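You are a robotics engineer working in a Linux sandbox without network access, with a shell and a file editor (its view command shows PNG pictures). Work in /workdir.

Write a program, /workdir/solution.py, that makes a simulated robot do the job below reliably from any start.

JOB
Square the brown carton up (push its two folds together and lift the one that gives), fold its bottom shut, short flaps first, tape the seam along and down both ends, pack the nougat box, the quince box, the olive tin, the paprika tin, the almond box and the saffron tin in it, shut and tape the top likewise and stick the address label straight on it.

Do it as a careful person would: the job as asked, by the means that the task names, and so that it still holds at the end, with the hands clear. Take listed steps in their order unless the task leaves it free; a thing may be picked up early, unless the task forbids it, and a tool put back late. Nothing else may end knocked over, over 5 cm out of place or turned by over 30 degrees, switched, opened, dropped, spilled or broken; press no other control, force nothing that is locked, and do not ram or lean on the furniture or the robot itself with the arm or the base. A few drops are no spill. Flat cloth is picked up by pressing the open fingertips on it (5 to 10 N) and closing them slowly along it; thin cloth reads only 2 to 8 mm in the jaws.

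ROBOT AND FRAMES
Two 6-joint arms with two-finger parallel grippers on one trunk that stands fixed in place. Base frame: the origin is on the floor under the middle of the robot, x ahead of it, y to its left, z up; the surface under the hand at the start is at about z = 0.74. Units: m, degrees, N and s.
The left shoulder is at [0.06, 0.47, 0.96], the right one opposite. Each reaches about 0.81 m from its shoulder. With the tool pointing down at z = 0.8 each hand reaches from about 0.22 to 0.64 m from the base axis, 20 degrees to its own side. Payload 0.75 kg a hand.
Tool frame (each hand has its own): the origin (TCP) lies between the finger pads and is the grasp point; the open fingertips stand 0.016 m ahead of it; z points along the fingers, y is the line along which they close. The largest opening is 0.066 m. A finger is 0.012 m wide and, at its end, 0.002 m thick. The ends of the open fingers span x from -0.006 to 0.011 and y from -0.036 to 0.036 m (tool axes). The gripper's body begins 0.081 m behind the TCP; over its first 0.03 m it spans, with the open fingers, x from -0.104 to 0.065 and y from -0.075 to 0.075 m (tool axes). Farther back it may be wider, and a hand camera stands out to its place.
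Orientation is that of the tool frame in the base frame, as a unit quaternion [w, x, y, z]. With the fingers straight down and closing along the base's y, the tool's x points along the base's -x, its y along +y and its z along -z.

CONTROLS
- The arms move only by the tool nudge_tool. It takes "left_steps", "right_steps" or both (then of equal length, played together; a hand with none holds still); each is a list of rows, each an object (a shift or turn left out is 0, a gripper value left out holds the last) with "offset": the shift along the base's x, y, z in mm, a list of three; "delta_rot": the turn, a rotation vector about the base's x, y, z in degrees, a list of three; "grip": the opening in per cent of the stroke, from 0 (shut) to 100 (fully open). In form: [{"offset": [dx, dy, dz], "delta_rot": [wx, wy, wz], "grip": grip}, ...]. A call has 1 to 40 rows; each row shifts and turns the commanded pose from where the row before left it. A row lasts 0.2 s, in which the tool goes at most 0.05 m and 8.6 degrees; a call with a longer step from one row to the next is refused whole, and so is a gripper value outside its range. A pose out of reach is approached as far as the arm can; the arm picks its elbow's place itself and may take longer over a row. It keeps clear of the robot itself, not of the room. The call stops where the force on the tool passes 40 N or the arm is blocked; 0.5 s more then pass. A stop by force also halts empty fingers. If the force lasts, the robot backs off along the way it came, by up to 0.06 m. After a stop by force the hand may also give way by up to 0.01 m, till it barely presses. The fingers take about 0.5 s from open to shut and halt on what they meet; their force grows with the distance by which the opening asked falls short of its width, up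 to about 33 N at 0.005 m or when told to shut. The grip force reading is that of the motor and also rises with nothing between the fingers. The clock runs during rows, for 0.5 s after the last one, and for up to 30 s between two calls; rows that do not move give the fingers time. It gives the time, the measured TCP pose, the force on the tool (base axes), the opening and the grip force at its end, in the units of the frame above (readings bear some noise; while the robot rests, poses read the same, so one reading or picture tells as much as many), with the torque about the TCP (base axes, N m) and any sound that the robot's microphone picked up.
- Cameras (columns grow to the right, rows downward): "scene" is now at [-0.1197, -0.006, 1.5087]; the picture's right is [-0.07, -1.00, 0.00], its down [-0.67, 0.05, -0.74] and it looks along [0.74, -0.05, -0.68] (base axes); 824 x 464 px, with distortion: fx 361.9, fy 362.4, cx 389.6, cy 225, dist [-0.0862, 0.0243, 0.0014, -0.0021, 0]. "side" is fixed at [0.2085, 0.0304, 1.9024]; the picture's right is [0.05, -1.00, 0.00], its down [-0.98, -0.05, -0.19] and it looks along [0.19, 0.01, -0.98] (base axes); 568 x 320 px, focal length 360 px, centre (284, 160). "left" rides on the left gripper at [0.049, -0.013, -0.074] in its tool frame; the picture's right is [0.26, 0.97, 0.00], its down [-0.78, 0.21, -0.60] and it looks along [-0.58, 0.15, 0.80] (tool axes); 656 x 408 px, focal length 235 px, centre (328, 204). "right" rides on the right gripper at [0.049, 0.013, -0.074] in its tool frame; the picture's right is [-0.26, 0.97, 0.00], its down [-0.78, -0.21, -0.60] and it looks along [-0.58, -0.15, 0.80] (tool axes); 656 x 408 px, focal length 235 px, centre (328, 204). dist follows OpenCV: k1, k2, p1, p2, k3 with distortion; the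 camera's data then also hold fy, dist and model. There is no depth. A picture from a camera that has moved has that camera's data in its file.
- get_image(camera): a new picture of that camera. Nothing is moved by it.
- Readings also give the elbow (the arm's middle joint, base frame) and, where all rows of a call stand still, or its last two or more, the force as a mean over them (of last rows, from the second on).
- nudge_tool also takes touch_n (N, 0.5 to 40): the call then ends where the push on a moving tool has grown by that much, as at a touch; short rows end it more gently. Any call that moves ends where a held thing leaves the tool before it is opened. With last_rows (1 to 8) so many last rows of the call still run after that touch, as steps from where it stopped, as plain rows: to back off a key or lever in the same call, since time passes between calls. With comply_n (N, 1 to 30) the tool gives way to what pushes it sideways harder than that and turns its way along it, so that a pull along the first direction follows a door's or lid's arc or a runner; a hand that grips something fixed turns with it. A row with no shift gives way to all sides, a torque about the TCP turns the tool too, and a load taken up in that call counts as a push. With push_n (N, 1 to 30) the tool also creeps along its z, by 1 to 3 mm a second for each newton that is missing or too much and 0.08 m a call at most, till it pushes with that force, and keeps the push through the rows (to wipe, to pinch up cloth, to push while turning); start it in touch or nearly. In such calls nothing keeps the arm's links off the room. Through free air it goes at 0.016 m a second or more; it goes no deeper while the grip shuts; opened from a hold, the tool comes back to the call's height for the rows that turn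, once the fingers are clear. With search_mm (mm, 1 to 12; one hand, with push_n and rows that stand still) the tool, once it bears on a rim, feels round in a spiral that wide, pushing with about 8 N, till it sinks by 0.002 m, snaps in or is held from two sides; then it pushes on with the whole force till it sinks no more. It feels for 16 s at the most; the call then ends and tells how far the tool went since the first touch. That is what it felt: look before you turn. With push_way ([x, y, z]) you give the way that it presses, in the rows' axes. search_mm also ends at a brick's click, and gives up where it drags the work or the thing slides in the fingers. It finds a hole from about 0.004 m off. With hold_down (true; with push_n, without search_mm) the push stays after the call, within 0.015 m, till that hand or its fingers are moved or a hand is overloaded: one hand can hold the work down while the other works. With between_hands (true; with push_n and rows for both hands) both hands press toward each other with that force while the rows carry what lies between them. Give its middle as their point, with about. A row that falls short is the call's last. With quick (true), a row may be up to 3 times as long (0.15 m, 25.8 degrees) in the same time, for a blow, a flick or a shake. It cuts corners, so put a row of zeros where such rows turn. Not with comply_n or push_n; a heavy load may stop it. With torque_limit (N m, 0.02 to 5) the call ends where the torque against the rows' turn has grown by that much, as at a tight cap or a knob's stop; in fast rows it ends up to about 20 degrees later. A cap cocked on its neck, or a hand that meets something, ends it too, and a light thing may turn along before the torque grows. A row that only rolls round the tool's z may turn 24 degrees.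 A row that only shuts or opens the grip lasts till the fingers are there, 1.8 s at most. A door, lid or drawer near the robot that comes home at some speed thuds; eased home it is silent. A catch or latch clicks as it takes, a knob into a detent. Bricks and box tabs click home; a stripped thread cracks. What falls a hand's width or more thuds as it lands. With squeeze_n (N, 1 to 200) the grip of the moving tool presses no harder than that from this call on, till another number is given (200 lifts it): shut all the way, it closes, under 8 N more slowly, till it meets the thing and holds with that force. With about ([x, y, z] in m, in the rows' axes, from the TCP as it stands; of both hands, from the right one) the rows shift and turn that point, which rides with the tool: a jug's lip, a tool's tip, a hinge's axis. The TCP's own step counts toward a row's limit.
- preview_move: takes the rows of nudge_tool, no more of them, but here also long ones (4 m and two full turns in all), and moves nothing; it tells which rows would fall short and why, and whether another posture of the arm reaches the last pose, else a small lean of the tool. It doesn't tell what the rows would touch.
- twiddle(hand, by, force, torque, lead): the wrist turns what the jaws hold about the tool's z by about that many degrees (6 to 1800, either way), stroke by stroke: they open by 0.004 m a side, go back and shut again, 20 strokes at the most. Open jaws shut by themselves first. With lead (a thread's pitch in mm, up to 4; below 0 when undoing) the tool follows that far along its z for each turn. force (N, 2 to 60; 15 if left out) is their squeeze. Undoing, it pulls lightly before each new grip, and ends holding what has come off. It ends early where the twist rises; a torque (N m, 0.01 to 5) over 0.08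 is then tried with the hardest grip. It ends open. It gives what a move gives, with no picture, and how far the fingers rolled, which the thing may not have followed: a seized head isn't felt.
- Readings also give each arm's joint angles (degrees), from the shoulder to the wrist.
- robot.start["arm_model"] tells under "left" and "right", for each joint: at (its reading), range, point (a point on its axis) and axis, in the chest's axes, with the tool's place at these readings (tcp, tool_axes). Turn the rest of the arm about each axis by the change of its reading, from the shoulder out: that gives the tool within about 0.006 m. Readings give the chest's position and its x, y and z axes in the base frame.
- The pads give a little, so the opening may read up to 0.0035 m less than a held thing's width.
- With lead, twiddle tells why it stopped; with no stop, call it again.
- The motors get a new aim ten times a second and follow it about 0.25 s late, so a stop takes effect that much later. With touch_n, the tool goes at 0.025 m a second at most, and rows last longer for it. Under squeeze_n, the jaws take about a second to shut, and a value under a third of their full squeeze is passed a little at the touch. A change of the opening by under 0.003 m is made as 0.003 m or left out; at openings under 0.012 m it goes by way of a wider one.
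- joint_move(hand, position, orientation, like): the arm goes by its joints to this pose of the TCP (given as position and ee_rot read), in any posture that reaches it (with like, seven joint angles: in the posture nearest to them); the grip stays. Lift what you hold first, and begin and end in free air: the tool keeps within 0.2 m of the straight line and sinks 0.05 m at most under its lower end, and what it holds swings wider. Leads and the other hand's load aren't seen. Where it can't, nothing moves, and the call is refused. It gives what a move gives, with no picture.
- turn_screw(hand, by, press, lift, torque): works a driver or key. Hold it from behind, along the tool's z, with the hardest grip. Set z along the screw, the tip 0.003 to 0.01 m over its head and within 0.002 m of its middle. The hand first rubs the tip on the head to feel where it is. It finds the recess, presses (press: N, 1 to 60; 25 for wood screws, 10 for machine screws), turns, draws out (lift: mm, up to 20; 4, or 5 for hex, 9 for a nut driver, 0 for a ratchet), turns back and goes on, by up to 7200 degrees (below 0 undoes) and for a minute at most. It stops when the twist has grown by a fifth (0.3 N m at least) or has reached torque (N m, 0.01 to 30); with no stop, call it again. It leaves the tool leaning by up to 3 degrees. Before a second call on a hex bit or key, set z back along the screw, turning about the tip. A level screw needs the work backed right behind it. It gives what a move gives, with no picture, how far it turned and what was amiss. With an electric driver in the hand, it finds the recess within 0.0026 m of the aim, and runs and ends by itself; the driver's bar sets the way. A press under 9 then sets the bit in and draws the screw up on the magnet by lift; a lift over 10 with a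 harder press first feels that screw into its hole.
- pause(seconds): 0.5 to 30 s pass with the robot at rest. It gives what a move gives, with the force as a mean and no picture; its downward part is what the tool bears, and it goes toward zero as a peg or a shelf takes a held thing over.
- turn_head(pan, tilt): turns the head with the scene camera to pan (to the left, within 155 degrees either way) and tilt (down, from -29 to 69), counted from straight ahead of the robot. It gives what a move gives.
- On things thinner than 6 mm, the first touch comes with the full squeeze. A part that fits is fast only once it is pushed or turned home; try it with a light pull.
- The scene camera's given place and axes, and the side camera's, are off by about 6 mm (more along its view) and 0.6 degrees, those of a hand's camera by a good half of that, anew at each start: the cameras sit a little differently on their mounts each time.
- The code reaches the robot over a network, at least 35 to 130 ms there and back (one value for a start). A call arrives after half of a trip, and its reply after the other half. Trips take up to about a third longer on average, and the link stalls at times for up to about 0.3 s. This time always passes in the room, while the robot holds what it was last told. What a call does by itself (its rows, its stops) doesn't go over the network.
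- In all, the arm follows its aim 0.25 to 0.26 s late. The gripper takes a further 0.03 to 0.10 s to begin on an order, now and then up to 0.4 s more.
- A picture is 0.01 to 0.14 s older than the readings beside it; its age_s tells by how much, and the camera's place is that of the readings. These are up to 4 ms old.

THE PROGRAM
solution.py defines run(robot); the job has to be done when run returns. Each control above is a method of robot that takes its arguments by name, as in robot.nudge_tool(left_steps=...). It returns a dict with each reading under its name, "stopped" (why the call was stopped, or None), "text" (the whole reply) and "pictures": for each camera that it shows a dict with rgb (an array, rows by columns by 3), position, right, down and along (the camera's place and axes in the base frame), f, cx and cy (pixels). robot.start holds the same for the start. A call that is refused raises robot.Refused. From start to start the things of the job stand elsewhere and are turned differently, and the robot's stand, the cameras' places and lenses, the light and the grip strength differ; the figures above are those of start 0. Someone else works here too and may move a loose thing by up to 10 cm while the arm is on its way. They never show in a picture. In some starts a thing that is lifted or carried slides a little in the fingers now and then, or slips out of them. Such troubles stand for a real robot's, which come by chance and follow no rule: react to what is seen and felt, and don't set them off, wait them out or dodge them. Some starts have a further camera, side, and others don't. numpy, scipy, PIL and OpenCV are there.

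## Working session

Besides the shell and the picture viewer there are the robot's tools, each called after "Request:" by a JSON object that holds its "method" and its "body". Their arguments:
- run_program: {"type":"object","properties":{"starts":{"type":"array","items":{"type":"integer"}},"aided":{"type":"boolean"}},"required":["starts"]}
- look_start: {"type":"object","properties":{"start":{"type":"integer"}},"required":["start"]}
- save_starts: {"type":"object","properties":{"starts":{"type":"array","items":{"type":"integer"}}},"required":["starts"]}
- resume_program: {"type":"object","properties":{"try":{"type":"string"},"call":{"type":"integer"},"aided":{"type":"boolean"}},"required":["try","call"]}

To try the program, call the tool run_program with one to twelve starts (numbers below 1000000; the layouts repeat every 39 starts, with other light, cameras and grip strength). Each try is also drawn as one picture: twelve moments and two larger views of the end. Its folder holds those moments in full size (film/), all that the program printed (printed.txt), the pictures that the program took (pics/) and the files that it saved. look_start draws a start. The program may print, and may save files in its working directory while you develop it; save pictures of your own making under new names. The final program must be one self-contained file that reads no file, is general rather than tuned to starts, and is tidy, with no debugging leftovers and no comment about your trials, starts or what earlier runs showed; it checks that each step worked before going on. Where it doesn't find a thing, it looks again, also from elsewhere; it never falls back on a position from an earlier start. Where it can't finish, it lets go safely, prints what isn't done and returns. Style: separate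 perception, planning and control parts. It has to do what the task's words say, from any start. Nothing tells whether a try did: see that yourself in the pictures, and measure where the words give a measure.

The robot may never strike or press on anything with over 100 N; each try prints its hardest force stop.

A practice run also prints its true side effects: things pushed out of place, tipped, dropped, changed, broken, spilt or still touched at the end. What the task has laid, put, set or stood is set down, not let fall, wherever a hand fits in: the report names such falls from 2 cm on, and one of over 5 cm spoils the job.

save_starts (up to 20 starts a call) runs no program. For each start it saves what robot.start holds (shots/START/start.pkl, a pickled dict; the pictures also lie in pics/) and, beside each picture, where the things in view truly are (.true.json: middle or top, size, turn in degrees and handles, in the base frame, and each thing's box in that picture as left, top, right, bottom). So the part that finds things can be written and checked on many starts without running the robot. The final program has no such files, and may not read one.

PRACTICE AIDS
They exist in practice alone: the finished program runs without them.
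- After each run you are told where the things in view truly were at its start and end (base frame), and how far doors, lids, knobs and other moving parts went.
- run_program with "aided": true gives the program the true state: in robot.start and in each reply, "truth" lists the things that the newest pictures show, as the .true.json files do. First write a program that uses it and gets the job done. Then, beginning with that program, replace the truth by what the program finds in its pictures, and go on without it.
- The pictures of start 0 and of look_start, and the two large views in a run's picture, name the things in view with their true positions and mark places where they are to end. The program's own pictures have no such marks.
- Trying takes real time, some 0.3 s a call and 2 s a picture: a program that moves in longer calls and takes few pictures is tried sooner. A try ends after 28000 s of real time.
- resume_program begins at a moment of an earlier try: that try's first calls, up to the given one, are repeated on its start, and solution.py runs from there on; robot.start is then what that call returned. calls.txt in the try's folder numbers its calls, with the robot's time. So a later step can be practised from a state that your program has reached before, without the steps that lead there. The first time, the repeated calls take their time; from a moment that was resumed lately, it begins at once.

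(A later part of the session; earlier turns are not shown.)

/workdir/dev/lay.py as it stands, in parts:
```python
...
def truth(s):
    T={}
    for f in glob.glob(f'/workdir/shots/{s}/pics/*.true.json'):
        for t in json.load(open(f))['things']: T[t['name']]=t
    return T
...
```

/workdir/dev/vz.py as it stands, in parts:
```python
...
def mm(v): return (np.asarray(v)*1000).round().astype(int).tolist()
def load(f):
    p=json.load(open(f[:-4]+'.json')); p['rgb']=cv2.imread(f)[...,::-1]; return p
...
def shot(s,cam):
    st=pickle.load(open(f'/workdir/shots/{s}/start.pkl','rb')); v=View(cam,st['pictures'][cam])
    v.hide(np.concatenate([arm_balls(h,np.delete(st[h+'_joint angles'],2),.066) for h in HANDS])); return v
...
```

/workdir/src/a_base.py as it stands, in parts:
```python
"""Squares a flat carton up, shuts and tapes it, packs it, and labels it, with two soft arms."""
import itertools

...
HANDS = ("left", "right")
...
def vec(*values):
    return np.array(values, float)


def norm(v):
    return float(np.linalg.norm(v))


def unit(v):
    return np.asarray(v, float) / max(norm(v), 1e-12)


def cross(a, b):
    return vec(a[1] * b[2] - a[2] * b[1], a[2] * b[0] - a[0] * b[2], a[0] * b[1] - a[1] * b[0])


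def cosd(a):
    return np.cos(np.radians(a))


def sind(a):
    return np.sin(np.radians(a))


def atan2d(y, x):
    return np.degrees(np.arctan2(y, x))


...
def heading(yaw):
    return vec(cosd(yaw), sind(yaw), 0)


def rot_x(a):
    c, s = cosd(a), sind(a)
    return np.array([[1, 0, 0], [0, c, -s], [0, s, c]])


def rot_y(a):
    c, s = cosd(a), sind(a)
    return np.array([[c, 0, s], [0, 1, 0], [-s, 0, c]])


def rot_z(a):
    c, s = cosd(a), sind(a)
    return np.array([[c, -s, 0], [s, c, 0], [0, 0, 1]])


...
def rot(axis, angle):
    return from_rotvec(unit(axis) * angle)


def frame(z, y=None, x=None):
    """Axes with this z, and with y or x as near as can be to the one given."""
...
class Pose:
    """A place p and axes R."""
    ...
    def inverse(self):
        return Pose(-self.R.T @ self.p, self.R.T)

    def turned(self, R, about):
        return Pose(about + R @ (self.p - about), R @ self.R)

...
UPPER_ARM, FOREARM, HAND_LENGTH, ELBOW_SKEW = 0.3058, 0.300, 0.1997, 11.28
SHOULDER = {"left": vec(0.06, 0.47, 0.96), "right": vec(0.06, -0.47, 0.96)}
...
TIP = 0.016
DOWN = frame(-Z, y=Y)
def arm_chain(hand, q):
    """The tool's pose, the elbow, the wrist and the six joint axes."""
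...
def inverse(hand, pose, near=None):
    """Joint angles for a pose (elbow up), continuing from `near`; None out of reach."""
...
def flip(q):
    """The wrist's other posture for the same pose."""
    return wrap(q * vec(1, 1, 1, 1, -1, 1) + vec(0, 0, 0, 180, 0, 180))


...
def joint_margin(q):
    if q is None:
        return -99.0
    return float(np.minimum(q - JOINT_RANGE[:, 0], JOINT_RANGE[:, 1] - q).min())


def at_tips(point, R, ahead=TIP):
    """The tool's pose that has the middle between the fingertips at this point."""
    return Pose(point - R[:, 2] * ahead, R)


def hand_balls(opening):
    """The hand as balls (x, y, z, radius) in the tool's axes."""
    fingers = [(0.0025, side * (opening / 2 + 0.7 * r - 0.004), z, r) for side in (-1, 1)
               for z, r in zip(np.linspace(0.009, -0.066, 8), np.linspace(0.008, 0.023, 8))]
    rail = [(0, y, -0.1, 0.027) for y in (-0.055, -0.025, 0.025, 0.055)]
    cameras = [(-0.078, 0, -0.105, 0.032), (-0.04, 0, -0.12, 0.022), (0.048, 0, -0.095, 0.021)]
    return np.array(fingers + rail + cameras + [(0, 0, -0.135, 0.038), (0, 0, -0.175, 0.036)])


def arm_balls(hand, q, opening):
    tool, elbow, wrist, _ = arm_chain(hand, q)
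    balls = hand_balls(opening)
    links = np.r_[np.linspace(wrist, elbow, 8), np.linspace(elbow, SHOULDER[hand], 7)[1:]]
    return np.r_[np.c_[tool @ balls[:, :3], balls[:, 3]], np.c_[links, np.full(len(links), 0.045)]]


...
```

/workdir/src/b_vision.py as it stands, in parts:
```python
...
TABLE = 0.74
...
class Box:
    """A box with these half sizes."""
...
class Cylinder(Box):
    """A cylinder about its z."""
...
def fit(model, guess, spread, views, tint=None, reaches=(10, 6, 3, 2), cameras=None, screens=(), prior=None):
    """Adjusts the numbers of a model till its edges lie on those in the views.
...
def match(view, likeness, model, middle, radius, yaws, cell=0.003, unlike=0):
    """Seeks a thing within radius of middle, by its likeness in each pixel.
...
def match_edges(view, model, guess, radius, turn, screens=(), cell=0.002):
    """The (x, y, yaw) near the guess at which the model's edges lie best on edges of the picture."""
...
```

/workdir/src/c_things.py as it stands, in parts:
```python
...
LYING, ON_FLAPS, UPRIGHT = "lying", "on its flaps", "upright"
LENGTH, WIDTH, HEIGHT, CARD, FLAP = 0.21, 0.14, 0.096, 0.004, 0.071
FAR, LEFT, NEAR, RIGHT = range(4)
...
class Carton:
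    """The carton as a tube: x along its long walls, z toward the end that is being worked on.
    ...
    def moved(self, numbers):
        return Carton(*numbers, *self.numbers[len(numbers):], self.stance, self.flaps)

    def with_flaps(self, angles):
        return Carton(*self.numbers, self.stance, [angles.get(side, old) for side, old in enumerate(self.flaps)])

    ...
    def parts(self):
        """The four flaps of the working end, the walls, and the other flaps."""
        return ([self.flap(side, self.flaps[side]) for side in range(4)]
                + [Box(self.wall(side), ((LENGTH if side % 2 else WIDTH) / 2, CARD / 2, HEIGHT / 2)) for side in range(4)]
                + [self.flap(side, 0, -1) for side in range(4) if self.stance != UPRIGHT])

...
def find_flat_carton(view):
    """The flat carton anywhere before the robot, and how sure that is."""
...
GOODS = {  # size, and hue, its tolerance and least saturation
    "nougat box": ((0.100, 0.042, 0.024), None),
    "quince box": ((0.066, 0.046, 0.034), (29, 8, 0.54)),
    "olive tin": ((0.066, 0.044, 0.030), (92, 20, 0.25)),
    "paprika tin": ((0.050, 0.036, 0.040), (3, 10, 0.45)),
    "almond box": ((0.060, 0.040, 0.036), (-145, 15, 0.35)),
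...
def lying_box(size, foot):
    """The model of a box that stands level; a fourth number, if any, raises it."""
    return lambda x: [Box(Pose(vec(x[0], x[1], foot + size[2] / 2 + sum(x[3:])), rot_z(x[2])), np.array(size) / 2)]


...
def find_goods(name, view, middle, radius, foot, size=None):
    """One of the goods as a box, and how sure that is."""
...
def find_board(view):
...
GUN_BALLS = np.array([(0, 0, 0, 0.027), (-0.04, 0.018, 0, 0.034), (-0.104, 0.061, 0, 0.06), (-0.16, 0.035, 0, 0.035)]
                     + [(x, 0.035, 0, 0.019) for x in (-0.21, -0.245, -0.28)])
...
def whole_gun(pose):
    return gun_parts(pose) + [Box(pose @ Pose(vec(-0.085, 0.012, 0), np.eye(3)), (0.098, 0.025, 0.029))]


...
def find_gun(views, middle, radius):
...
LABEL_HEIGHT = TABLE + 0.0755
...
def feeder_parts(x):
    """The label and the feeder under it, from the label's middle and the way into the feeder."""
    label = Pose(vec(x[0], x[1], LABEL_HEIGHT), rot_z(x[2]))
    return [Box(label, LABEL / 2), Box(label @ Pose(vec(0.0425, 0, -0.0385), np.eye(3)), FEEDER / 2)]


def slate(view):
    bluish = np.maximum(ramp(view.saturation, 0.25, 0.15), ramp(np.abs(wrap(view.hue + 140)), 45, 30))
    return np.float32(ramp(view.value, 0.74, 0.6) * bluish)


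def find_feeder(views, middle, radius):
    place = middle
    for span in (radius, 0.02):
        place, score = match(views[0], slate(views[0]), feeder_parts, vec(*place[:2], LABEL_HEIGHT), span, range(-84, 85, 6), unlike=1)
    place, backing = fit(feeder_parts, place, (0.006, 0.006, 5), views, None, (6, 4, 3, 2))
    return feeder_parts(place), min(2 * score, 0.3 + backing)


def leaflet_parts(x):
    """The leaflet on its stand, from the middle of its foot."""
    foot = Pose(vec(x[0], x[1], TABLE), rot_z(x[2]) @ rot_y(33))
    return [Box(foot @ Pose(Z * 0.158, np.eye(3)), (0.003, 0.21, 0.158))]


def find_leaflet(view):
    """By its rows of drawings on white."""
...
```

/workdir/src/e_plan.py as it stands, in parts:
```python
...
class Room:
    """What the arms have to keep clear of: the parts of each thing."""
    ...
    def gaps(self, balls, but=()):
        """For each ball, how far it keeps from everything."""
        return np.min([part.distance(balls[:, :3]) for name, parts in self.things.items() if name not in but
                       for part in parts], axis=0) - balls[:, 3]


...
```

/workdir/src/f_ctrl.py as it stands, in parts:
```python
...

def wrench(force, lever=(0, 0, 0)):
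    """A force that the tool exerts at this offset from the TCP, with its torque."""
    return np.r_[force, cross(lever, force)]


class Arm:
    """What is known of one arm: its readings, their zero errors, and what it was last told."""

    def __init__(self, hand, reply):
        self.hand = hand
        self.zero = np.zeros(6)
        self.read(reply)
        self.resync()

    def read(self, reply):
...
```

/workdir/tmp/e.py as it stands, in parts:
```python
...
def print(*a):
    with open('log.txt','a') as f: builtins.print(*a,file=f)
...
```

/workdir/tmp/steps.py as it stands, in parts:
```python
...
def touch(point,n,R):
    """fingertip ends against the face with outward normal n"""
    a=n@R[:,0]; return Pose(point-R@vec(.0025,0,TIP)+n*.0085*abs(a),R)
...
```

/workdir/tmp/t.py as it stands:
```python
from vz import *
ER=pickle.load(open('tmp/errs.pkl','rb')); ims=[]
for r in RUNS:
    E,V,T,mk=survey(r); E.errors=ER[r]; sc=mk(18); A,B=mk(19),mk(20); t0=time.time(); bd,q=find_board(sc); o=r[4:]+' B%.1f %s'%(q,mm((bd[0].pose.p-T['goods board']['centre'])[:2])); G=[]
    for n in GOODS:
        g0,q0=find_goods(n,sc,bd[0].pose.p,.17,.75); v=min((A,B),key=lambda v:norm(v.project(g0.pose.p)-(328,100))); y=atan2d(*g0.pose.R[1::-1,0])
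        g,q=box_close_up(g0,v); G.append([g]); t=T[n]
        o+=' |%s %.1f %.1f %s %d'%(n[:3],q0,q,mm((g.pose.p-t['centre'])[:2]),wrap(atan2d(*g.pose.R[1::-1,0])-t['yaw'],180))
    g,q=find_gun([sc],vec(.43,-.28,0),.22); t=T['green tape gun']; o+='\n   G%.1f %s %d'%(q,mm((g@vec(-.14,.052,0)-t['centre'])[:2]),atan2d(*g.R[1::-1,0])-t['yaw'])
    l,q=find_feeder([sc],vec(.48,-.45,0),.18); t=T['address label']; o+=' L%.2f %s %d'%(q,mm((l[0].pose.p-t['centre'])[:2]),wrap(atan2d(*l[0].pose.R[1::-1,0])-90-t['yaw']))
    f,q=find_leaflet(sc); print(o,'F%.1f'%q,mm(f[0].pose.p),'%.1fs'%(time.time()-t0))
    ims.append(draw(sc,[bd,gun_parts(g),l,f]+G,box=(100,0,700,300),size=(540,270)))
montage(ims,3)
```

```bash
cd /workdir && python3 - <<'E'
s=open('/workdir/src/c_things.py').read()
a=s.index('def find_feeder'); b=s.index('def leaflet_parts')
s=s[:a]+'''def find_feeder(views, middle, radius):
    view, place = views[0], middle
    for span in (radius, 0.02):
        place, score = match(view, slate(view), feeder_parts, vec(*place[:2], LABEL_HEIGHT), span, range(-84, 85, 6), unlike=1)
    body = feeder_parts(place)[1].pose.p
    guesses = [vec(*(body - 0.0425 * heading(yaw))[:2], yaw) for yaw in place[2] + vec(0, 90, -90) if abs(yaw) < 100]
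    place, _ = max((match_edges(view, feeder_parts, guess, 0.024, 12) for guess in guesses), key=lambda item: item[1])
    place, backing = fit(feeder_parts, place, (0.004, 0.004, 4), views, None, (4, 3, 2))
    return feeder_parts(place), min(2 * score, 0.3 + backing)


'''+s[b:]
open('/workdir/src/c_things.py','w').write(s)
E
export PYTHONPATH=dev:$PYTHONPATH; python3 tmp/t.py | grep ' L'
cat >> src/e_plan.py <<'E'


# A stroke is a list of stops of one tool: its pose, and the force and torque that it exerts there.

def wrench(force, lever=(0, 0, 0)):
    """A force that the tool exerts at this offset from the TCP, with its torque."""
    return np.r_[force, cross(lever, force)]


def stop(pose, force=0 * Z):
    return pose, wrench(force, pose.R[:, 2] * TIP)


def rate(hand, stroke, gap_at, flipped=False):
    """The least margin along a stroke, in degrees and millimetres alike, and its first posture."""
    q = inverse(hand, stroke[0][0])
    postures = [flip(q) if flipped and q is not None else q]
    for pose, _ in stroke[1:]:
        postures.append(None if postures[-1] is None else inverse(hand, pose, postures[-1]))
    if postures[-1] is None:
        return -99.0, None
    joints = min(min(joint_margin(q), abs(q[4]) - 10, q[2] - 30) for q in postures)
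    return min(joints, 1000 * gap_at(postures)), postures[0]


def best_stroke(hand, strokes, gap_at, near, flips=(False,), enough=12):
    """The margin, index and first posture of the best of these strokes; earlier ones are preferred."""
    rated = [(*rate(hand, stroke, gap_at, flipped), i) for i, stroke in enumerate(strokes) for flipped in flips]
    margin, q, i = max(rated, key=lambda r: -99 if r[1] is None else
                       min(r[0], enough) - 0.01 * np.abs(r[1] - near).max() - 3 * r[2] / len(strokes))
    return margin, i, q


def leaning(toward, tilt):
    """The direction that points down, and by tilt toward a level direction."""
    return -Z * cosd(tilt) + toward * sind(tilt)


def within_reach(hand, point, z):
    """z, leant away from the shoulder till the wrist is well within reach."""
    away = unit((point - SHOULDER[hand]) * (1, 1, 0))
    for _ in range(60):
        if norm(point - z * (HAND_LENGTH + TIP) - SHOULDER[hand]) < 0.575:
            break
        z = unit(z + away * 0.02)
    return z


def at_edge(point, R, x):
    """The tool's pose that has this point on the fingertips' end, so far along the tool's x."""
    return Pose(point - R @ vec(x, 0, TIP), R)


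BACK_EDGE, TIP_MIDDLE, FRONT_EDGE = -0.006, 0.0025, 0.011


def part_way(carton, goal, part):
    return carton.moved(carton.numbers[:3] + (goal.numbers[:3] - carton.numbers[:3]) * part)


# ======================================================================================
# Planning: the strokes that square the carton up, stand it, fold it and turn it over
# ======================================================================================

def dragging(carton, goal):
    """Ways for open fingertips to press on the flat carton and take it along."""
    strokes = []
    for along, roll in itertools.product((0, -0.08, 0.08), range(0, 360, 90)):
        poses = [at_edge(c.middle + c.u * along + Z * 0.004, rot_z(c.yaw + roll) @ DOWN, TIP_MIDDLE)
                 for c in (part_way(carton, goal, part) for part in np.linspace(0, 1, 5))]
        force = -Z * 10 + unit(poses[-1].p - poses[0].p) * 3
        strokes.append([stop(poses[0] + Z * 0.03), stop(poses[0]), stop(poses[0], -Z * 10)]
                       + [stop(pose, force) for pose in poses[1:]] + [stop(poses[-1]), stop(poses[-1] + Z * 0.04)])
    return strokes


def fold_tools(carton, corner):
    """The tools' axes for pushing on the two folds."""
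    left, right = 17 + min(70, 45 * np.clip((corner - 30) / 80, 0, 2)), 20 + 25 * np.clip((corner - 30) / 60, 0, 1)
    return frame(leaning(carton.u, left), y=carton.w), frame(leaning(-carton.u, right), y=-carton.w)


def popping(carton):
    """Both hands come down beside the flat carton's folds and push; the right one lifts its fold."""
    u, (left, right) = carton.u, fold_tools(carton, 0)
    left, right = at_tips(carton.middle * (1, 1, 0) - u * 0.188 + Z * (TABLE + 0.003), left), \
        at_tips(carton.middle * (1, 1, 0) + u * 0.190 + Z * (TABLE + 0.0065), right)
    return {"left": [stop(left + Z * z) for z in (0.07, 0.02, 0.003, 0)] + [stop(left + u * 0.01), stop(left + u * 0.022)]
            + [stop(left + u * (0.022 + 0.002 * i)) for i in range(3, 8)],
            "right": [stop(right + Z * z) for z in (0.07, 0.02, 0.003, 0)] + [stop(right - u * 0.01), stop(right - u * 0.026 + Z * 0.003)]
            + [stop(right - u * (0.026 + 0.003 * i) + Z * (0.003 + 0.01 * i)) for i in range(3, 8)]}


def squeezing(carton, stops):
    """Both hands on the two sharp folds, through these stops: the corner's angle, and how far they press in."""
    u, strokes = carton.u, {h: [] for h in HANDS}
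    for corner, lead in stops:
        slope = 24 * np.clip((corner - 45) / 75, 0, 2)
        foot = (carton.middle * (1, 1, 0) + Z * (TABLE + 0.0035)
                + u * (LENGTH / 2 - WIDTH / 2 * cosd(carton.corner) + 0.05 * (cosd(carton.corner) - cosd(corner))))
        low = foot + LENGTH * (Z * sind(slope) - u * cosd(slope))
        high = foot + WIDTH * (u * cosd(corner - slope) + Z * sind(corner - slope))
        way, (left, right) = unit(high - low), fold_tools(carton, corner)
        strokes["left"].append(stop(at_edge(low - u * 0.003 + Z * 0.002 + way * lead, left, BACK_EDGE)))
        strokes["right"].append(stop(at_edge(high + u * 0.003 - way * lead, right, BACK_EDGE)))
    return strokes


def standing_up(carton, goal):
    """Ways for the right hand to pinch the lying carton's upper near flap and tip the carton onto its far ones."""
    strokes = []
    for skew in (25, 10, 40):
        poses = []
        for part in np.linspace(0, 1, 13):
            R = rot_z(carton.yaw + (goal.yaw - carton.yaw) * part ** 2) @ rot_x(90 - 90 * part)
            pose = Pose(carton.middle + (goal.middle - carton.middle) * part, R)
            lowest = pose @ vec(0, -(WIDTH + CARD) / 2, -HEIGHT / 2 - FLAP)
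            pose = pose + Z * (TABLE + 0.002 * cosd(90 * part) + 0.004 * sind(180 * part) - lowest[2])
            bend = max(0, 12 - 72 * part)
            way = vec(0, -sind(bend), -cosd(bend))
            hinge = vec(0.02, WIDTH / 2 * sind(carton.corner) + CARD / 2, HEIGHT / 2 + 0.001)
            poses.append(pose @ Pose(hinge - way * 0.052, frame(way * cosd(skew) - X * sind(skew), x=X)))
        under, back = poses[0] - Z * 0.009, -poses[0].R[:, 2]
        strokes.append([stop(p) for p in [under + back * 0.045 + Z * 0.01, under, *poses, poses[-1] - poses[-1].R[:, 2] * 0.05]])
    return strokes


def shifting(carton, goal):
    """Ways to pinch a raised long flap and slide the carton by it."""
    strokes = []
    for side, roll in itertools.product((RIGHT, LEFT), (1, -1)):
        poses = [c.hinge(side) @ Pose(Z * 0.057, frame(-Z, y=roll * Y))
                 for c in (part_way(carton, goal, part) for part in np.linspace(0, 1, 9))]
        strokes.append([stop(p) for p in [poses[0] + Z * 0.045, poses[0], *(p + Z * 0.002 for p in poses), poses[-1] + Z * 0.045]])
    return strokes


SHORT_CREASE, LONG_CREASE = 0.0028, 0.0058  # N m per degree


def folding(carton, side, stops, axes, way=1, pressing=True):
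    """Fingertips that fold a flap in (or out, with way -1) through these stops of angle and radius.

    axes gives the tool's axes from the angle and the point of touch.
    """
    hinge, stroke = carton.hinge(side), []
    ahead, stiffness = -way * hinge.R[:, 1], (LONG_CREASE if side % 2 else SHORT_CREASE) * pressing
    for angle, radius in stops:
        along, face = Z * cosd(angle) + ahead * sind(angle), Z * sind(angle) - ahead * cosd(angle)
        point = hinge.p + Z * 0.001 + along * radius
        R = axes(angle, point)
        lean = atan2d(R[:, 2] @ ahead, -R[2, 2])
        if angle < -lean:  # then the flap's edge rides on the side of the fingers
            point, face = point + (along + R[:, 2]) * (0.07 - radius), -Z * sind(lean) - ahead * cosd(lean)
        thickness = 0.0015 + 0.0085 * abs(face @ R[:, 0]) + 0.002 * abs(face @ R[:, 1])
        moment = stiffness * np.clip(angle - way * carton.flaps[side], 0, 0.22 * max(angle, 0) + 24)
        stroke.append(stop(at_edge(point + face * thickness, R, TIP_MIDDLE), -face * moment / radius))
    return stroke


def led_in(stroke, *offsets):
    """The stroke, after stops at these offsets from its first."""
    return [stop(stroke[0][0] + offset) for offset in offsets] + stroke


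def short_side(carton, hand):
    """The short flap that lies toward this hand's side."""
    return FAR if (carton.u[1] > 0) == (hand == "left") else NEAR


def overfolding(carton, hand, side):
    """A short flap is folded well past shut, so that it stays near shut, and let back; the hold is at stop 8."""
    out = carton.hinge(side).R[:, 1]
    if carton.stance == ON_FLAPS:
        radii = (0.052, 0.05, 0.045, 0.035, 0.026, 0.024, 0.024)

        def axes(angle, point):
            return frame(within_reach(hand, point, leaning(-out, np.interp(angle, (0, 100), (20, 5)))), x=-out)
    else:
        radii = (0.055, 0.055, 0.055, 0.048, 0.04, 0.04, 0.042)

        def axes(angle, point):
            if side == FAR:
                return frame(within_reach(hand, point, leaning(-carton.w, 20)), x=carton.w)
            return frame(within_reach(hand, point, leaning(-out, 22)), x=-out)

    first = min(carton.flaps[side], 85)
    angles = np.maximum((first, 20, 45, 65, 90, 110, 133), first)
    stops = [(a, np.interp(a, (0, 20, 45, 65, 90, 110, 133), radii)) for a in angles]
    back = folding(carton, side, [(a, radii[4]) for a in (110, 80, 60)], axes, pressing=False)
    clear = (out * cosd(first) - Z * sind(first) * -1) * 0.018
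    return led_in(folding(carton, side, stops, axes), clear + Z * 0.04, clear) + back + [stop(back[-1][0] + Z * 0.07)]


def splaying(carton, hand):
    """A long flap is bent outward, out of the way, and let back; the hold is at stop 10."""
    side = LEFT if hand == "left" else RIGHT
    out = carton.hinge(side).R[:, 1]

    def axes(angle, point):
        return frame(within_reach(hand, point, leaning(-out, 25)), x=carton.w)

    first = min(-carton.flaps[side], 60)
    stroke = folding(carton, side, [(a, 0.052) for a in np.linspace(first, 120, 9)], axes, -1)
    back = folding(carton, side, [(a, 0.052) for a in (105, 85, 65)], axes, -1, False)
    clear = (Z * sind(first) - out * cosd(first)) * 0.014
    return led_in(stroke, clear + Z * 0.04, clear) + back + [stop(back[-1][0] + Z * 0.06)]


def closing(carton, hand):
    """Ways to fold a long flap shut."""
    side, strokes = LEFT if hand == "left" else RIGHT, []
    out, first = carton.hinge(side).R[:, 1], carton.flaps[side] - 2
    for skew in (0, 12, 25):
        R = frame(leaning(-out * cosd(skew) + carton.u * sind(skew), 45), x=-Z)
        stroke = folding(carton, side, [(a, 0.052) for a in np.linspace(first, 90, 12)], lambda angle, point: R)
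        clear = out * 0.02 + Z * 0.015 * (first > 20)
        back = clear - R[:, 2] * 0.035
        strokes.append(led_in(stroke, back + Z * 0.03, back, clear))
    return strokes


def on_lid(carton, back, aside, skew, tilt):
    """The left tool's pose with its fingertips on the shut flaps, so far toward the near end and to the left."""
    R = frame(leaning(carton.u * sind(skew) - carton.w * cosd(skew), tilt), x=-Z)
    return at_edge(carton.top - carton.u * back + carton.w * aside, R, FRONT_EDGE)


def flap_arc(carton, angle):
    """From a place on the shut left flap to where that is with the flap at this angle."""
    return 0.0526 * (carton.w * (1 - sind(angle)) + Z * cosd(angle))


def spanning(carton):
    """The left hand folds its flap shut again and holds both down, a finger on each."""
    pose = on_lid(carton, 0.06, 0, 35, 42)
    return ([stop(pose + flap_arc(carton, 35) + Z * 0.02), stop(pose + flap_arc(carton, 38))]
            + [stop(pose + flap_arc(carton, a), -(Z * sind(a) + carton.w * cosd(a)) * (a - 45) / 7.5) for a in range(50, 91, 10)]
            + [stop(pose, -Z * 17)])


def pinning(carton):
    """The left hand holds the carton down beside the tape's way."""
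    pose = on_lid(carton, 0.04, 0.053, 25, 45)
    return [stop(pose + Z * 0.012), stop(pose + Z * 0.004), stop(pose, -Z * 3), stop(pose, -Z * 15)]


def turning_over(carton, goal):
    """The open left hand rolls the carton about the shut right one, which is its other pivot."""
    start, end = carton.middle + Z * 0.002, goal.middle - Z * 0.006
    keys = ([(0, start[2], 4)] * 2 + [(0, 0.89, 4)]
            + [(a, np.interp(a, (0, 25, 90, 180), (0.905, 0.918, 0.91, 0.85)), np.interp(a, (110, 180), (4, 10)))
               for a in range(0, 181, 10)] + [(180, 0.81, 13)] + [(180, end[2], 13)] * 2)
    strokes = {h: [] for h in HANDS}
    for i, (angle, height, tilt) in enumerate(keys):
        c = part_way(carton, goal, angle / 180)
        middle, force = vec(*c.middle[:2], height), c.w * (8 if 0 < i < len(keys) - 1 else 0)
        left = frame(-c.w, y=rot(c.w, 186 + angle) @ c.u) @ rot_y(tilt)
        strokes["left"].append(stop(at_edge(middle + c.w * 0.073, left, BACK_EDGE), -force))
        strokes["right"].append(stop(at_edge(middle - c.w * 0.073 - Z * 0.009, frame(c.w, x=-Z) @ rot_y(35), BACK_EDGE), force))
    for hand, side in zip(HANDS, (1, -1)):
        last, out = strokes[hand][-1][0], goal.w * side
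        strokes[hand] = (led_in(strokes[hand], carton.w * side * 0.035 + Z * 0.01, carton.w * side * 0.012)
                         + [stop(last + out * 0.015), stop(last + out * 0.025 + Z * 0.05), stop(last + out * 0.04 + Z * 0.15)])
    return strokes


# ======================================================================================
# Planning: the strokes with the tape gun, the goods and the label
# ======================================================================================

GUN_GRIP = Pose(vec(-0.178, 0.0355, -0.004), rot_y(-42) @ DOWN)
GUN_WEIGHT, GUN_MIDDLE = 2.8, vec(-0.12, 0.052, 0)


def gun_stop(gun, grip, force=0 * Z):
    """The stop that has the gun at this pose, carried, and exerting this force with its roller."""
    tool = gun @ grip
    return tool, wrench(Z * GUN_WEIGHT, gun @ GUN_MIDDLE - tool.p) + wrench(force, gun.p - tool.p)


def fetching_gun(gun):
    tool = gun @ GUN_GRIP
    return [stop(tool - tool.R[:, 2] * 0.06 + Z * 0.03), stop(tool - tool.R[:, 2] * 0.035), stop(tool),
            gun_stop(gun + Z * 0.02, GUN_GRIP), gun_stop(gun + Z * 0.1, GUN_GRIP)]


TAPING = {  # the roller's middle along the seam and above the lid, its push along the seam and down, the gun's pitch
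    "to the far end": [(-0.135, 0.05, 0, 0, 60), (-0.135, -0.045, 0, 0, 60)],
    "up the far end": [(-0.12, -0.045, 0, 0, 60), (-0.12, -0.045, 5, 0, 60), (-0.12, -0.005, 5, 0, 60),
                       (-0.1184, 0.006, 4.5, 2.5, 60), (-0.114, 0.0104, 2.5, 6, 60), (-0.108, 0.012, 1, 7, 60),
                       (-0.04, 0.012, 1, 7, 56)],
    "along the seam": [(0.03, 0.012, 2, 7, 48), (0.1, 0.012, 2, 7, 40), (0.11, 0.012, 2, 5, 40)],
    "round the near edge": [(0.123, 0.012, 2, 0, 39), (0.125, 0, 1, 2, 38), (0.123, -0.015, 0, 2, 38)],
    "down the near end": [(0.12, -0.02, -4, 2, 38), (0.12, -0.055, -5, 2, 38)],
    "off": [(0.135, -0.05, 0, 0, 42), (0.145, -0.02, 0, 0, 44), (0.14, 0.06, 0, 0, 48)],
}


def taping(carton, grip, *legs):
    """The gun is drawn toward the robot, handle first."""
    way, stroke = -carton.u, []
    for along, above, onward, down, pitch in (row for leg in legs for row in TAPING[leg]):
        nose, up = -way * cosd(pitch) - Z * sind(pitch), Z * cosd(pitch) - way * sind(pitch)
        gun = Pose(carton.top + way * along + Z * above, np.column_stack([nose, up, cross(nose, up)]))
        stroke.append(gun_stop(gun, grip, way * onward - Z * down))
    return stroke


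STOWAGE = {  # along and across the carton, above the table; where along its length it is gripped
    "nougat box": (0.055, -0.004, 0.008, 0), "quince box": (0, -0.028, 0.004, 0.012),
    "olive tin": (-0.056, 0.022, 0.008, -0.012), "paprika tin": (0, 0.037, 0.004, -0.01),
    "almond box": (0, -0.028, 0.038, 0.008), "saffron tin": (0, 0.035, 0.044, -0.004),
}


def goods_grip(name, half):
    return at_tips(vec(STOWAGE[name][3], 0, half[2] - 0.014), frame(leaning(-X, 12), x=X))


def picking(name, box):
    """Ways to take one of the goods; the hand looks from the first stop."""
    tools = [box.pose @ Pose(0 * Z, rot_z(turn)) @ goods_grip(name, box.half) for turn in (0, 180)]
    return [[stop(tool + Z * z) for z in (0.085, 0.028, 0, 0.03, 0.09)] for tool in tools]


def stowed(name, half, carton):
    along, across, floor, _ = STOWAGE[name]
    middle = carton.middle * (1, 1, 0) + carton.u * along + carton.w * across + Z * (TABLE + floor + half[2])
    return Box(Pose(middle, rot_z(carton.yaw + 90)), half)


def stowing(name, half, carton):
    """Goods at the ends go in leaning, so that the hand clears the short flaps; they are let go at stop 3."""
    along, grip, place = STOWAGE[name][0], goods_grip(name, half), stowed(name, half, carton).pose
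    tilt = 17 * np.sign(along)
    rise = 0.004 + half[2] * (cosd(tilt) - 1) + half[1] * abs(sind(tilt))
    down = (place.turned(rot(carton.w, -tilt), place.p) + Z * rise) @ grip
    over = (place - carton.u * along * 0.9 + Z * (rise + 0.035)) @ grip
    top = over + Z * (0.96 - over.p[2])
    return [stop(p) for p in (top, over, down + Z * 0.012, down, down + Z * 0.02, over + Z * 0.02, top)]


def peeling(label):
    """Ways to pinch the label's free end and peel it off; it is pinched at stop 2."""
    way, strokes = label.pose.R[:, 0], []
    for pitch, side in itertools.product((35, 45, 55), (1, -1)):
        tool = at_tips(label.pose.p - way * 0.033, frame(leaning(way, 90 - pitch), y=side * Z))
        strokes.append([stop(tool + way * ahead + Z * up) for ahead, up in
                        ((-0.03, 0.04), (-0.03, 0.002), (0, 0), (0.023, 0.057), (0.023, 0.12))])
    return strokes


LABEL_ASIDE = -0.034


def laying(carton, side):
    """The label is laid along the seam, its hanging end first; the fingers draw out after stop 5."""
    middle, R = carton.top + carton.w * LABEL_ASIDE, frame(leaning(carton.u, 65), y=side * Z)
    poses = [at_tips(middle + carton.u * (0.045 - 0.078 * cosd(a)) + Z * (0.078 * sind(a) + 0.003), R) for a in (30, 20, 10, 0)]
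    return [stop(p) for p in (poses[0] + Z * 0.07, poses[0] + Z * 0.015, *poses,
                              poses[-1] - carton.u * 0.04 + Z * 0.004, poses[-1] - carton.u * 0.07 + Z * 0.08)]


def dabbing(carton, along):
    """The left fingertips press the label on, so far from its middle."""
    pose = on_lid(carton, -along, LABEL_ASIDE, 0, 35)
    return [stop(pose + Z * 0.04), stop(pose + Z * 0.008), stop(pose), stop(pose, -Z * 5), stop(pose + Z * 0.02)]


# ======================================================================================
# Planning: where to work
# ======================================================================================

def rehearse(room, hand, strokes, opening=0.03, flips=(False,), but=(), load=None):
    """The margin of the best of these strokes, the carton and the other arm aside."""
    def gap_at(postures):
        balls = [arm_balls(hand, q, opening, load)[:-12] for q in postures]
        return room.gaps(np.concatenate(balls), ("carton", *but)).min()

    best = -99.0
    for stroke, flipped in itertools.product(strokes, flips):
        best = max(best, rate(hand, stroke, gap_at, flipped)[0])
        if best > 15:
            break
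    return best


def carton_room(room, carton):
    """How many millimetres the carton keeps from the other things."""
    corners = np.array([part.corners() for part in carton.parts()])
    points = np.concatenate([corners, (corners + corners[:, ::-1][:, [3, 2, 1, 0, 7, 6, 5, 4]]) / 2]).reshape(-1, 3)
    return 1000 * room.gaps(np.c_[points, np.zeros(len(points))], ("carton", "table")).min()


def best_place(places, cost, margins, enough=12):
    """The place with the most margin less cost; margins yields its limits one by one."""
    best = (-np.inf, None)
    for place in sorted(places, key=cost):
        value = enough - cost(place)
        for margin in margins(place) if value > best[0] else ():
            value = min(value, margin - cost(place))
            if value <= best[0]:
                break
        best = max(best, (value, place), key=lambda item: item[0])
    return best[1]


def squaring_place(room, carton):
    """Where the flat carton is to lie so that both folds can be pushed."""
    def cost(c):
        shift = norm(c.middle - carton.middle) + abs(c.yaw - carton.yaw) / 400
        return (2 * (shift > 0) + 20 * shift + 0.25 * max(abs(c.yaw + 90) - 12, 0)
                + 100 * max(abs(c.middle[1]) - 0.05, 0) + 100 * max(abs(c.middle[0] - 0.4) - 0.025, 0))

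    def margins(c):
        yield carton_room(room, c)
        pop, squeeze = popping(c), squeezing(c, [(a, 0.006) for a in (45, 90, 135)])
        for hand in HANDS:
            yield rehearse(room, hand, [pop[hand][1:6:2] + squeeze[hand]], 0.066, but=("table",))
        if c is not carton:
            start = carton_room(room, carton)
            yield 12 + 2 * (min(carton_room(room, part_way(carton, c, part)) for part in (0.2, 0.4, 0.7)) - min(start, 4))

    grid = itertools.product(np.arange(0.36, 0.47, 0.02), np.arange(-0.14, 0.17, 0.02), range(-130, -49, 10))
    return best_place([carton] + [carton.moved(numbers) for numbers in grid], cost, margins)


def standing_place(room, carton):
    """Where the lying carton is to be stood, for its short bottom flaps to be folded."""
    def cost(c):
        return 60 * abs(c.middle[1]) + 100 * abs(c.middle[0] - 0.39) + 0.2 * abs(c.yaw + 90) + 10 * norm(c.middle - carton.middle)

    def margins(c):
        yield carton_room(room, c) - 15
        yield rehearse(room, "right", [stroke[::3] for stroke in standing_up(carton, c)])
        for hand in HANDS:
            yield rehearse(room, hand, [overfolding(c, hand, short_side(c, hand))[::4]])

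    grid = itertools.product((0.37, 0.39, 0.41), np.arange(-0.1, 0.15, 0.02), (-105, -90))
    return best_place([Carton(*numbers, carton.corner, ON_FLAPS) for numbers in grid], cost, margins)


GUN_LOAD = np.c_[GUN_GRIP.inverse() @ GUN_BALLS[:, :3], GUN_BALLS[:, 3]]


def taping_margins(room, c):
    yield carton_room(room, c) - 10
    yield rehearse(room, "left", [spanning(c)[::7] + pinning(c)[-1:]], 0.066)
    yield rehearse(room, "right", [taping(c, GUN_GRIP, *TAPING)[::2]], 0.018, (True,), ("gun",), GUN_LOAD)
    for hand in HANDS:
        yield rehearse(room, hand, [stroke[::4] for stroke in closing(c, hand)])


def turning_margins(room, c, goal):
    for hand, stroke in turning_over(c, goal).items():
        yield rehearse(room, hand, [stroke[::5] + stroke[-4:-1]], 0.066 * (hand == "left"), (hand == "left",), ("table",))


def packing_margins(room, c):
    yield from taping_margins(room, c.with_flaps({LEFT: -73, RIGHT: -73}))
    for hand in HANDS:
        yield rehearse(room, hand, [overfolding(c, hand, short_side(c, hand))[::4]], 0)
        yield rehearse(room, hand, [splaying(c, hand)[::5]])
    for name in ("nougat box", "olive tin"):
        yield rehearse(room, "left", [stowing(name, np.array(GOODS[name][0]) / 2, c)[:4]], 0.05)
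    yield rehearse(room, "right", [laying(c, side)[::2] for side in (1, -1)], 0.008, (True, False))


def stations(stance):
    grid = itertools.product(np.arange(0.355, 0.45, 0.015), np.arange(-0.135, 0.1, 0.015), (18, 25, 32, 39, 46))
    return [Carton(*numbers, 90, stance) for numbers in grid]


def station_cost(c):
    return 60 * norm(c.middle[:2] - (0.385, -0.03)) + 0.15 * abs(c.yaw - 32)


def bottom_station(room):
    return best_place(stations(ON_FLAPS), station_cost, lambda c: taping_margins(room, c))


def top_station(room, carton):
    """Where the carton is to come down when it is turned over."""
    return best_place(stations(UPRIGHT), station_cost,
                      lambda c: itertools.chain(turning_margins(room, carton, c), packing_margins(room, c)))
E
python3 - <<'E'
s=open('/workdir/src/f_ctrl.py').read()
a=s.index('def wrench'); b=s.index('class Arm'); s=s[:a]+s[b:]
open('/workdir/src/f_ctrl.py','w').write(s)
s=open('/workdir/src/a_base.py').read()
s=s.replace('''def arm_balls(hand, q, opening):
    tool, elbow, wrist, _ = arm_chain(hand, q)
    balls = hand_balls(opening)
''','''def arm_balls(hand, q, opening, load=None):
    """The hand, the balls of its load if any, and the arm's links."""
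    tool, elbow, wrist, _ = arm_chain(hand, q)
    balls = hand_balls(round(opening, 3)) if load is None else np.r_[hand_balls(round(opening, 3)), load]
''').replace("def hand_balls(opening):","@functools.cache\ndef hand_balls(opening):").replace("import itertools","import functools\nimport itertools")
open('/workdir/src/a_base.py','w').write(s)
E
cat > tmp/rooms.py <<'E'
from vz import *
R={}
for s in range(39):
    v=shot(s,'scene'); T=truth(s); r=Room(); c,_=find_flat_carton(v); bd,_=find_board(v); r.things['board']=bd
    for n in GOODS:
        t=T.get(n); r.things[n]=lying_box(GOODS[n][0],.75)([*t['centre'][:2],t['yaw']]) if t else [find_goods(n,v,bd[0].pose.p,.17,.75)[0]]
    g,q=find_gun([v],vec(.43,-.28,0),.22); r.things['gun']=whole_gun(g); t=T['address label']; r.things['feeder']=feeder_parts([*t['centre'][:2],t['yaw']+90])
    f,qf=find_leaflet(v); r.things['leaflet']=f if qf>.6 else leaflet_parts([.57,c.middle[1],0]); R[s]=(r,c,g); print(s,'%.1f %.1f'%(q,qf),mm(f[0].pose.p[:2]),end=' | ')
pickle.dump({s:({n:[(type(p).__name__,p.pose.p,p.pose.R,p.half) for p in P] for n,P in r.things.items()},c.numbers,g.__dict__) for s,(r,c,g) in R.items()},open('tmp/rooms.pkl','wb'))
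E
python3 tmp/rooms.py
cat >> dev/vz.py <<'E'
def rooms():
    o={}
    for s,(th,n,g) in pickle.load(open('/workdir/tmp/rooms.pkl','rb')).items():
        r=Room(); r.things|={k:[Box(Pose(p,R),h) if t=='Box' else Cylinder(Pose(p,R),h[0],h[2]) for t,p,R,h in P] for k,P in th.items() if k not in('table','platform')}; o[s]=(r,Carton(*n,LYING),Pose(**g))
    return o
E
```

```text
   G1.0 [-3, -1] 0 L0.90 [-15, 1] -1 F1.2 [707, 3, 873] 1.9s
   G0.9 [10, 0] 0 L1.18 [7, 1] 0 F1.3 [716, -65, 873] 2.0s
   G1.0 [-1, 3] 0 L1.28 [-3, 3] 0 F1.1 [703, 207, 873] 1.9s
   G1.0 [-8, -1] 1 L1.07 [-10, -1] 0 F1.2 [617, -68, 873] 2.1s
   G0.9 [1, -3] 0 L1.28 [-2, -3] 0 F1.2 [816, -21, 873] 2.0s
0 0.9 0.8 [750, 3] | 1 0.5 0.9 [787, -47] | 2 1.0 0.6 [630, -76] | 3 0.9 0.7 [702, -66] | 4 0.9 0.8 [800, -16] | 5 0.9 1.0 [672, 52] | 6 0.8 0.8 [762, 71] | 7 1.0 0.5 [689, -91] | 8 0.6 0.4 [700, -33] | 9 0.8 0.6 [792, -2] | 10 1.1 0.7 [726, 145] | 11 0.9 0.9 [777, 5] | 12 0.9 0.6 [709, -109] | 13 1.0 0.8 [729, -82] | 14 0.2 0.6 [795, -12] | 15 0.7 1.0 [738, 156] | 16 0.9 0.9 [687, 74] | 17 1.0 0.6 [641, 11] | 18 0.8 0.9 [811, -65] | 19 0.5 0.5 [683, -19] | 20 0.4 0.9 [726, -18] | 21 0.9 0.6 [729, 99] | 22 0.9 0.8 [685, 6] | 23 0.9 1.1 [754, 70] | 24 0.9 0.9 [780, -75] | 25 0.8 0.3 [467, -79] | 26 0.9 0.8 [745, -79] | 27 0.9 0.5 [752, -106] | 28 0.9 0.7 [779, -47] | 29 0.8 0.9 [709, 42] | 30 0.9 1.0 [706, -11] | 31 0.6 1.1 [729, 47] | 32 0.8 0.9 [715, -18] | 33 1.0 0.6 [725, -7] | 34 0.9 0.9 [770, -17] | 35 1.0 0.6 [696, 198] | 36 1.0 0.6 [680, 9] | 37 0.9 0.7 [728, 26] | 38 0.3 1.1 [715, 46] | 
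```

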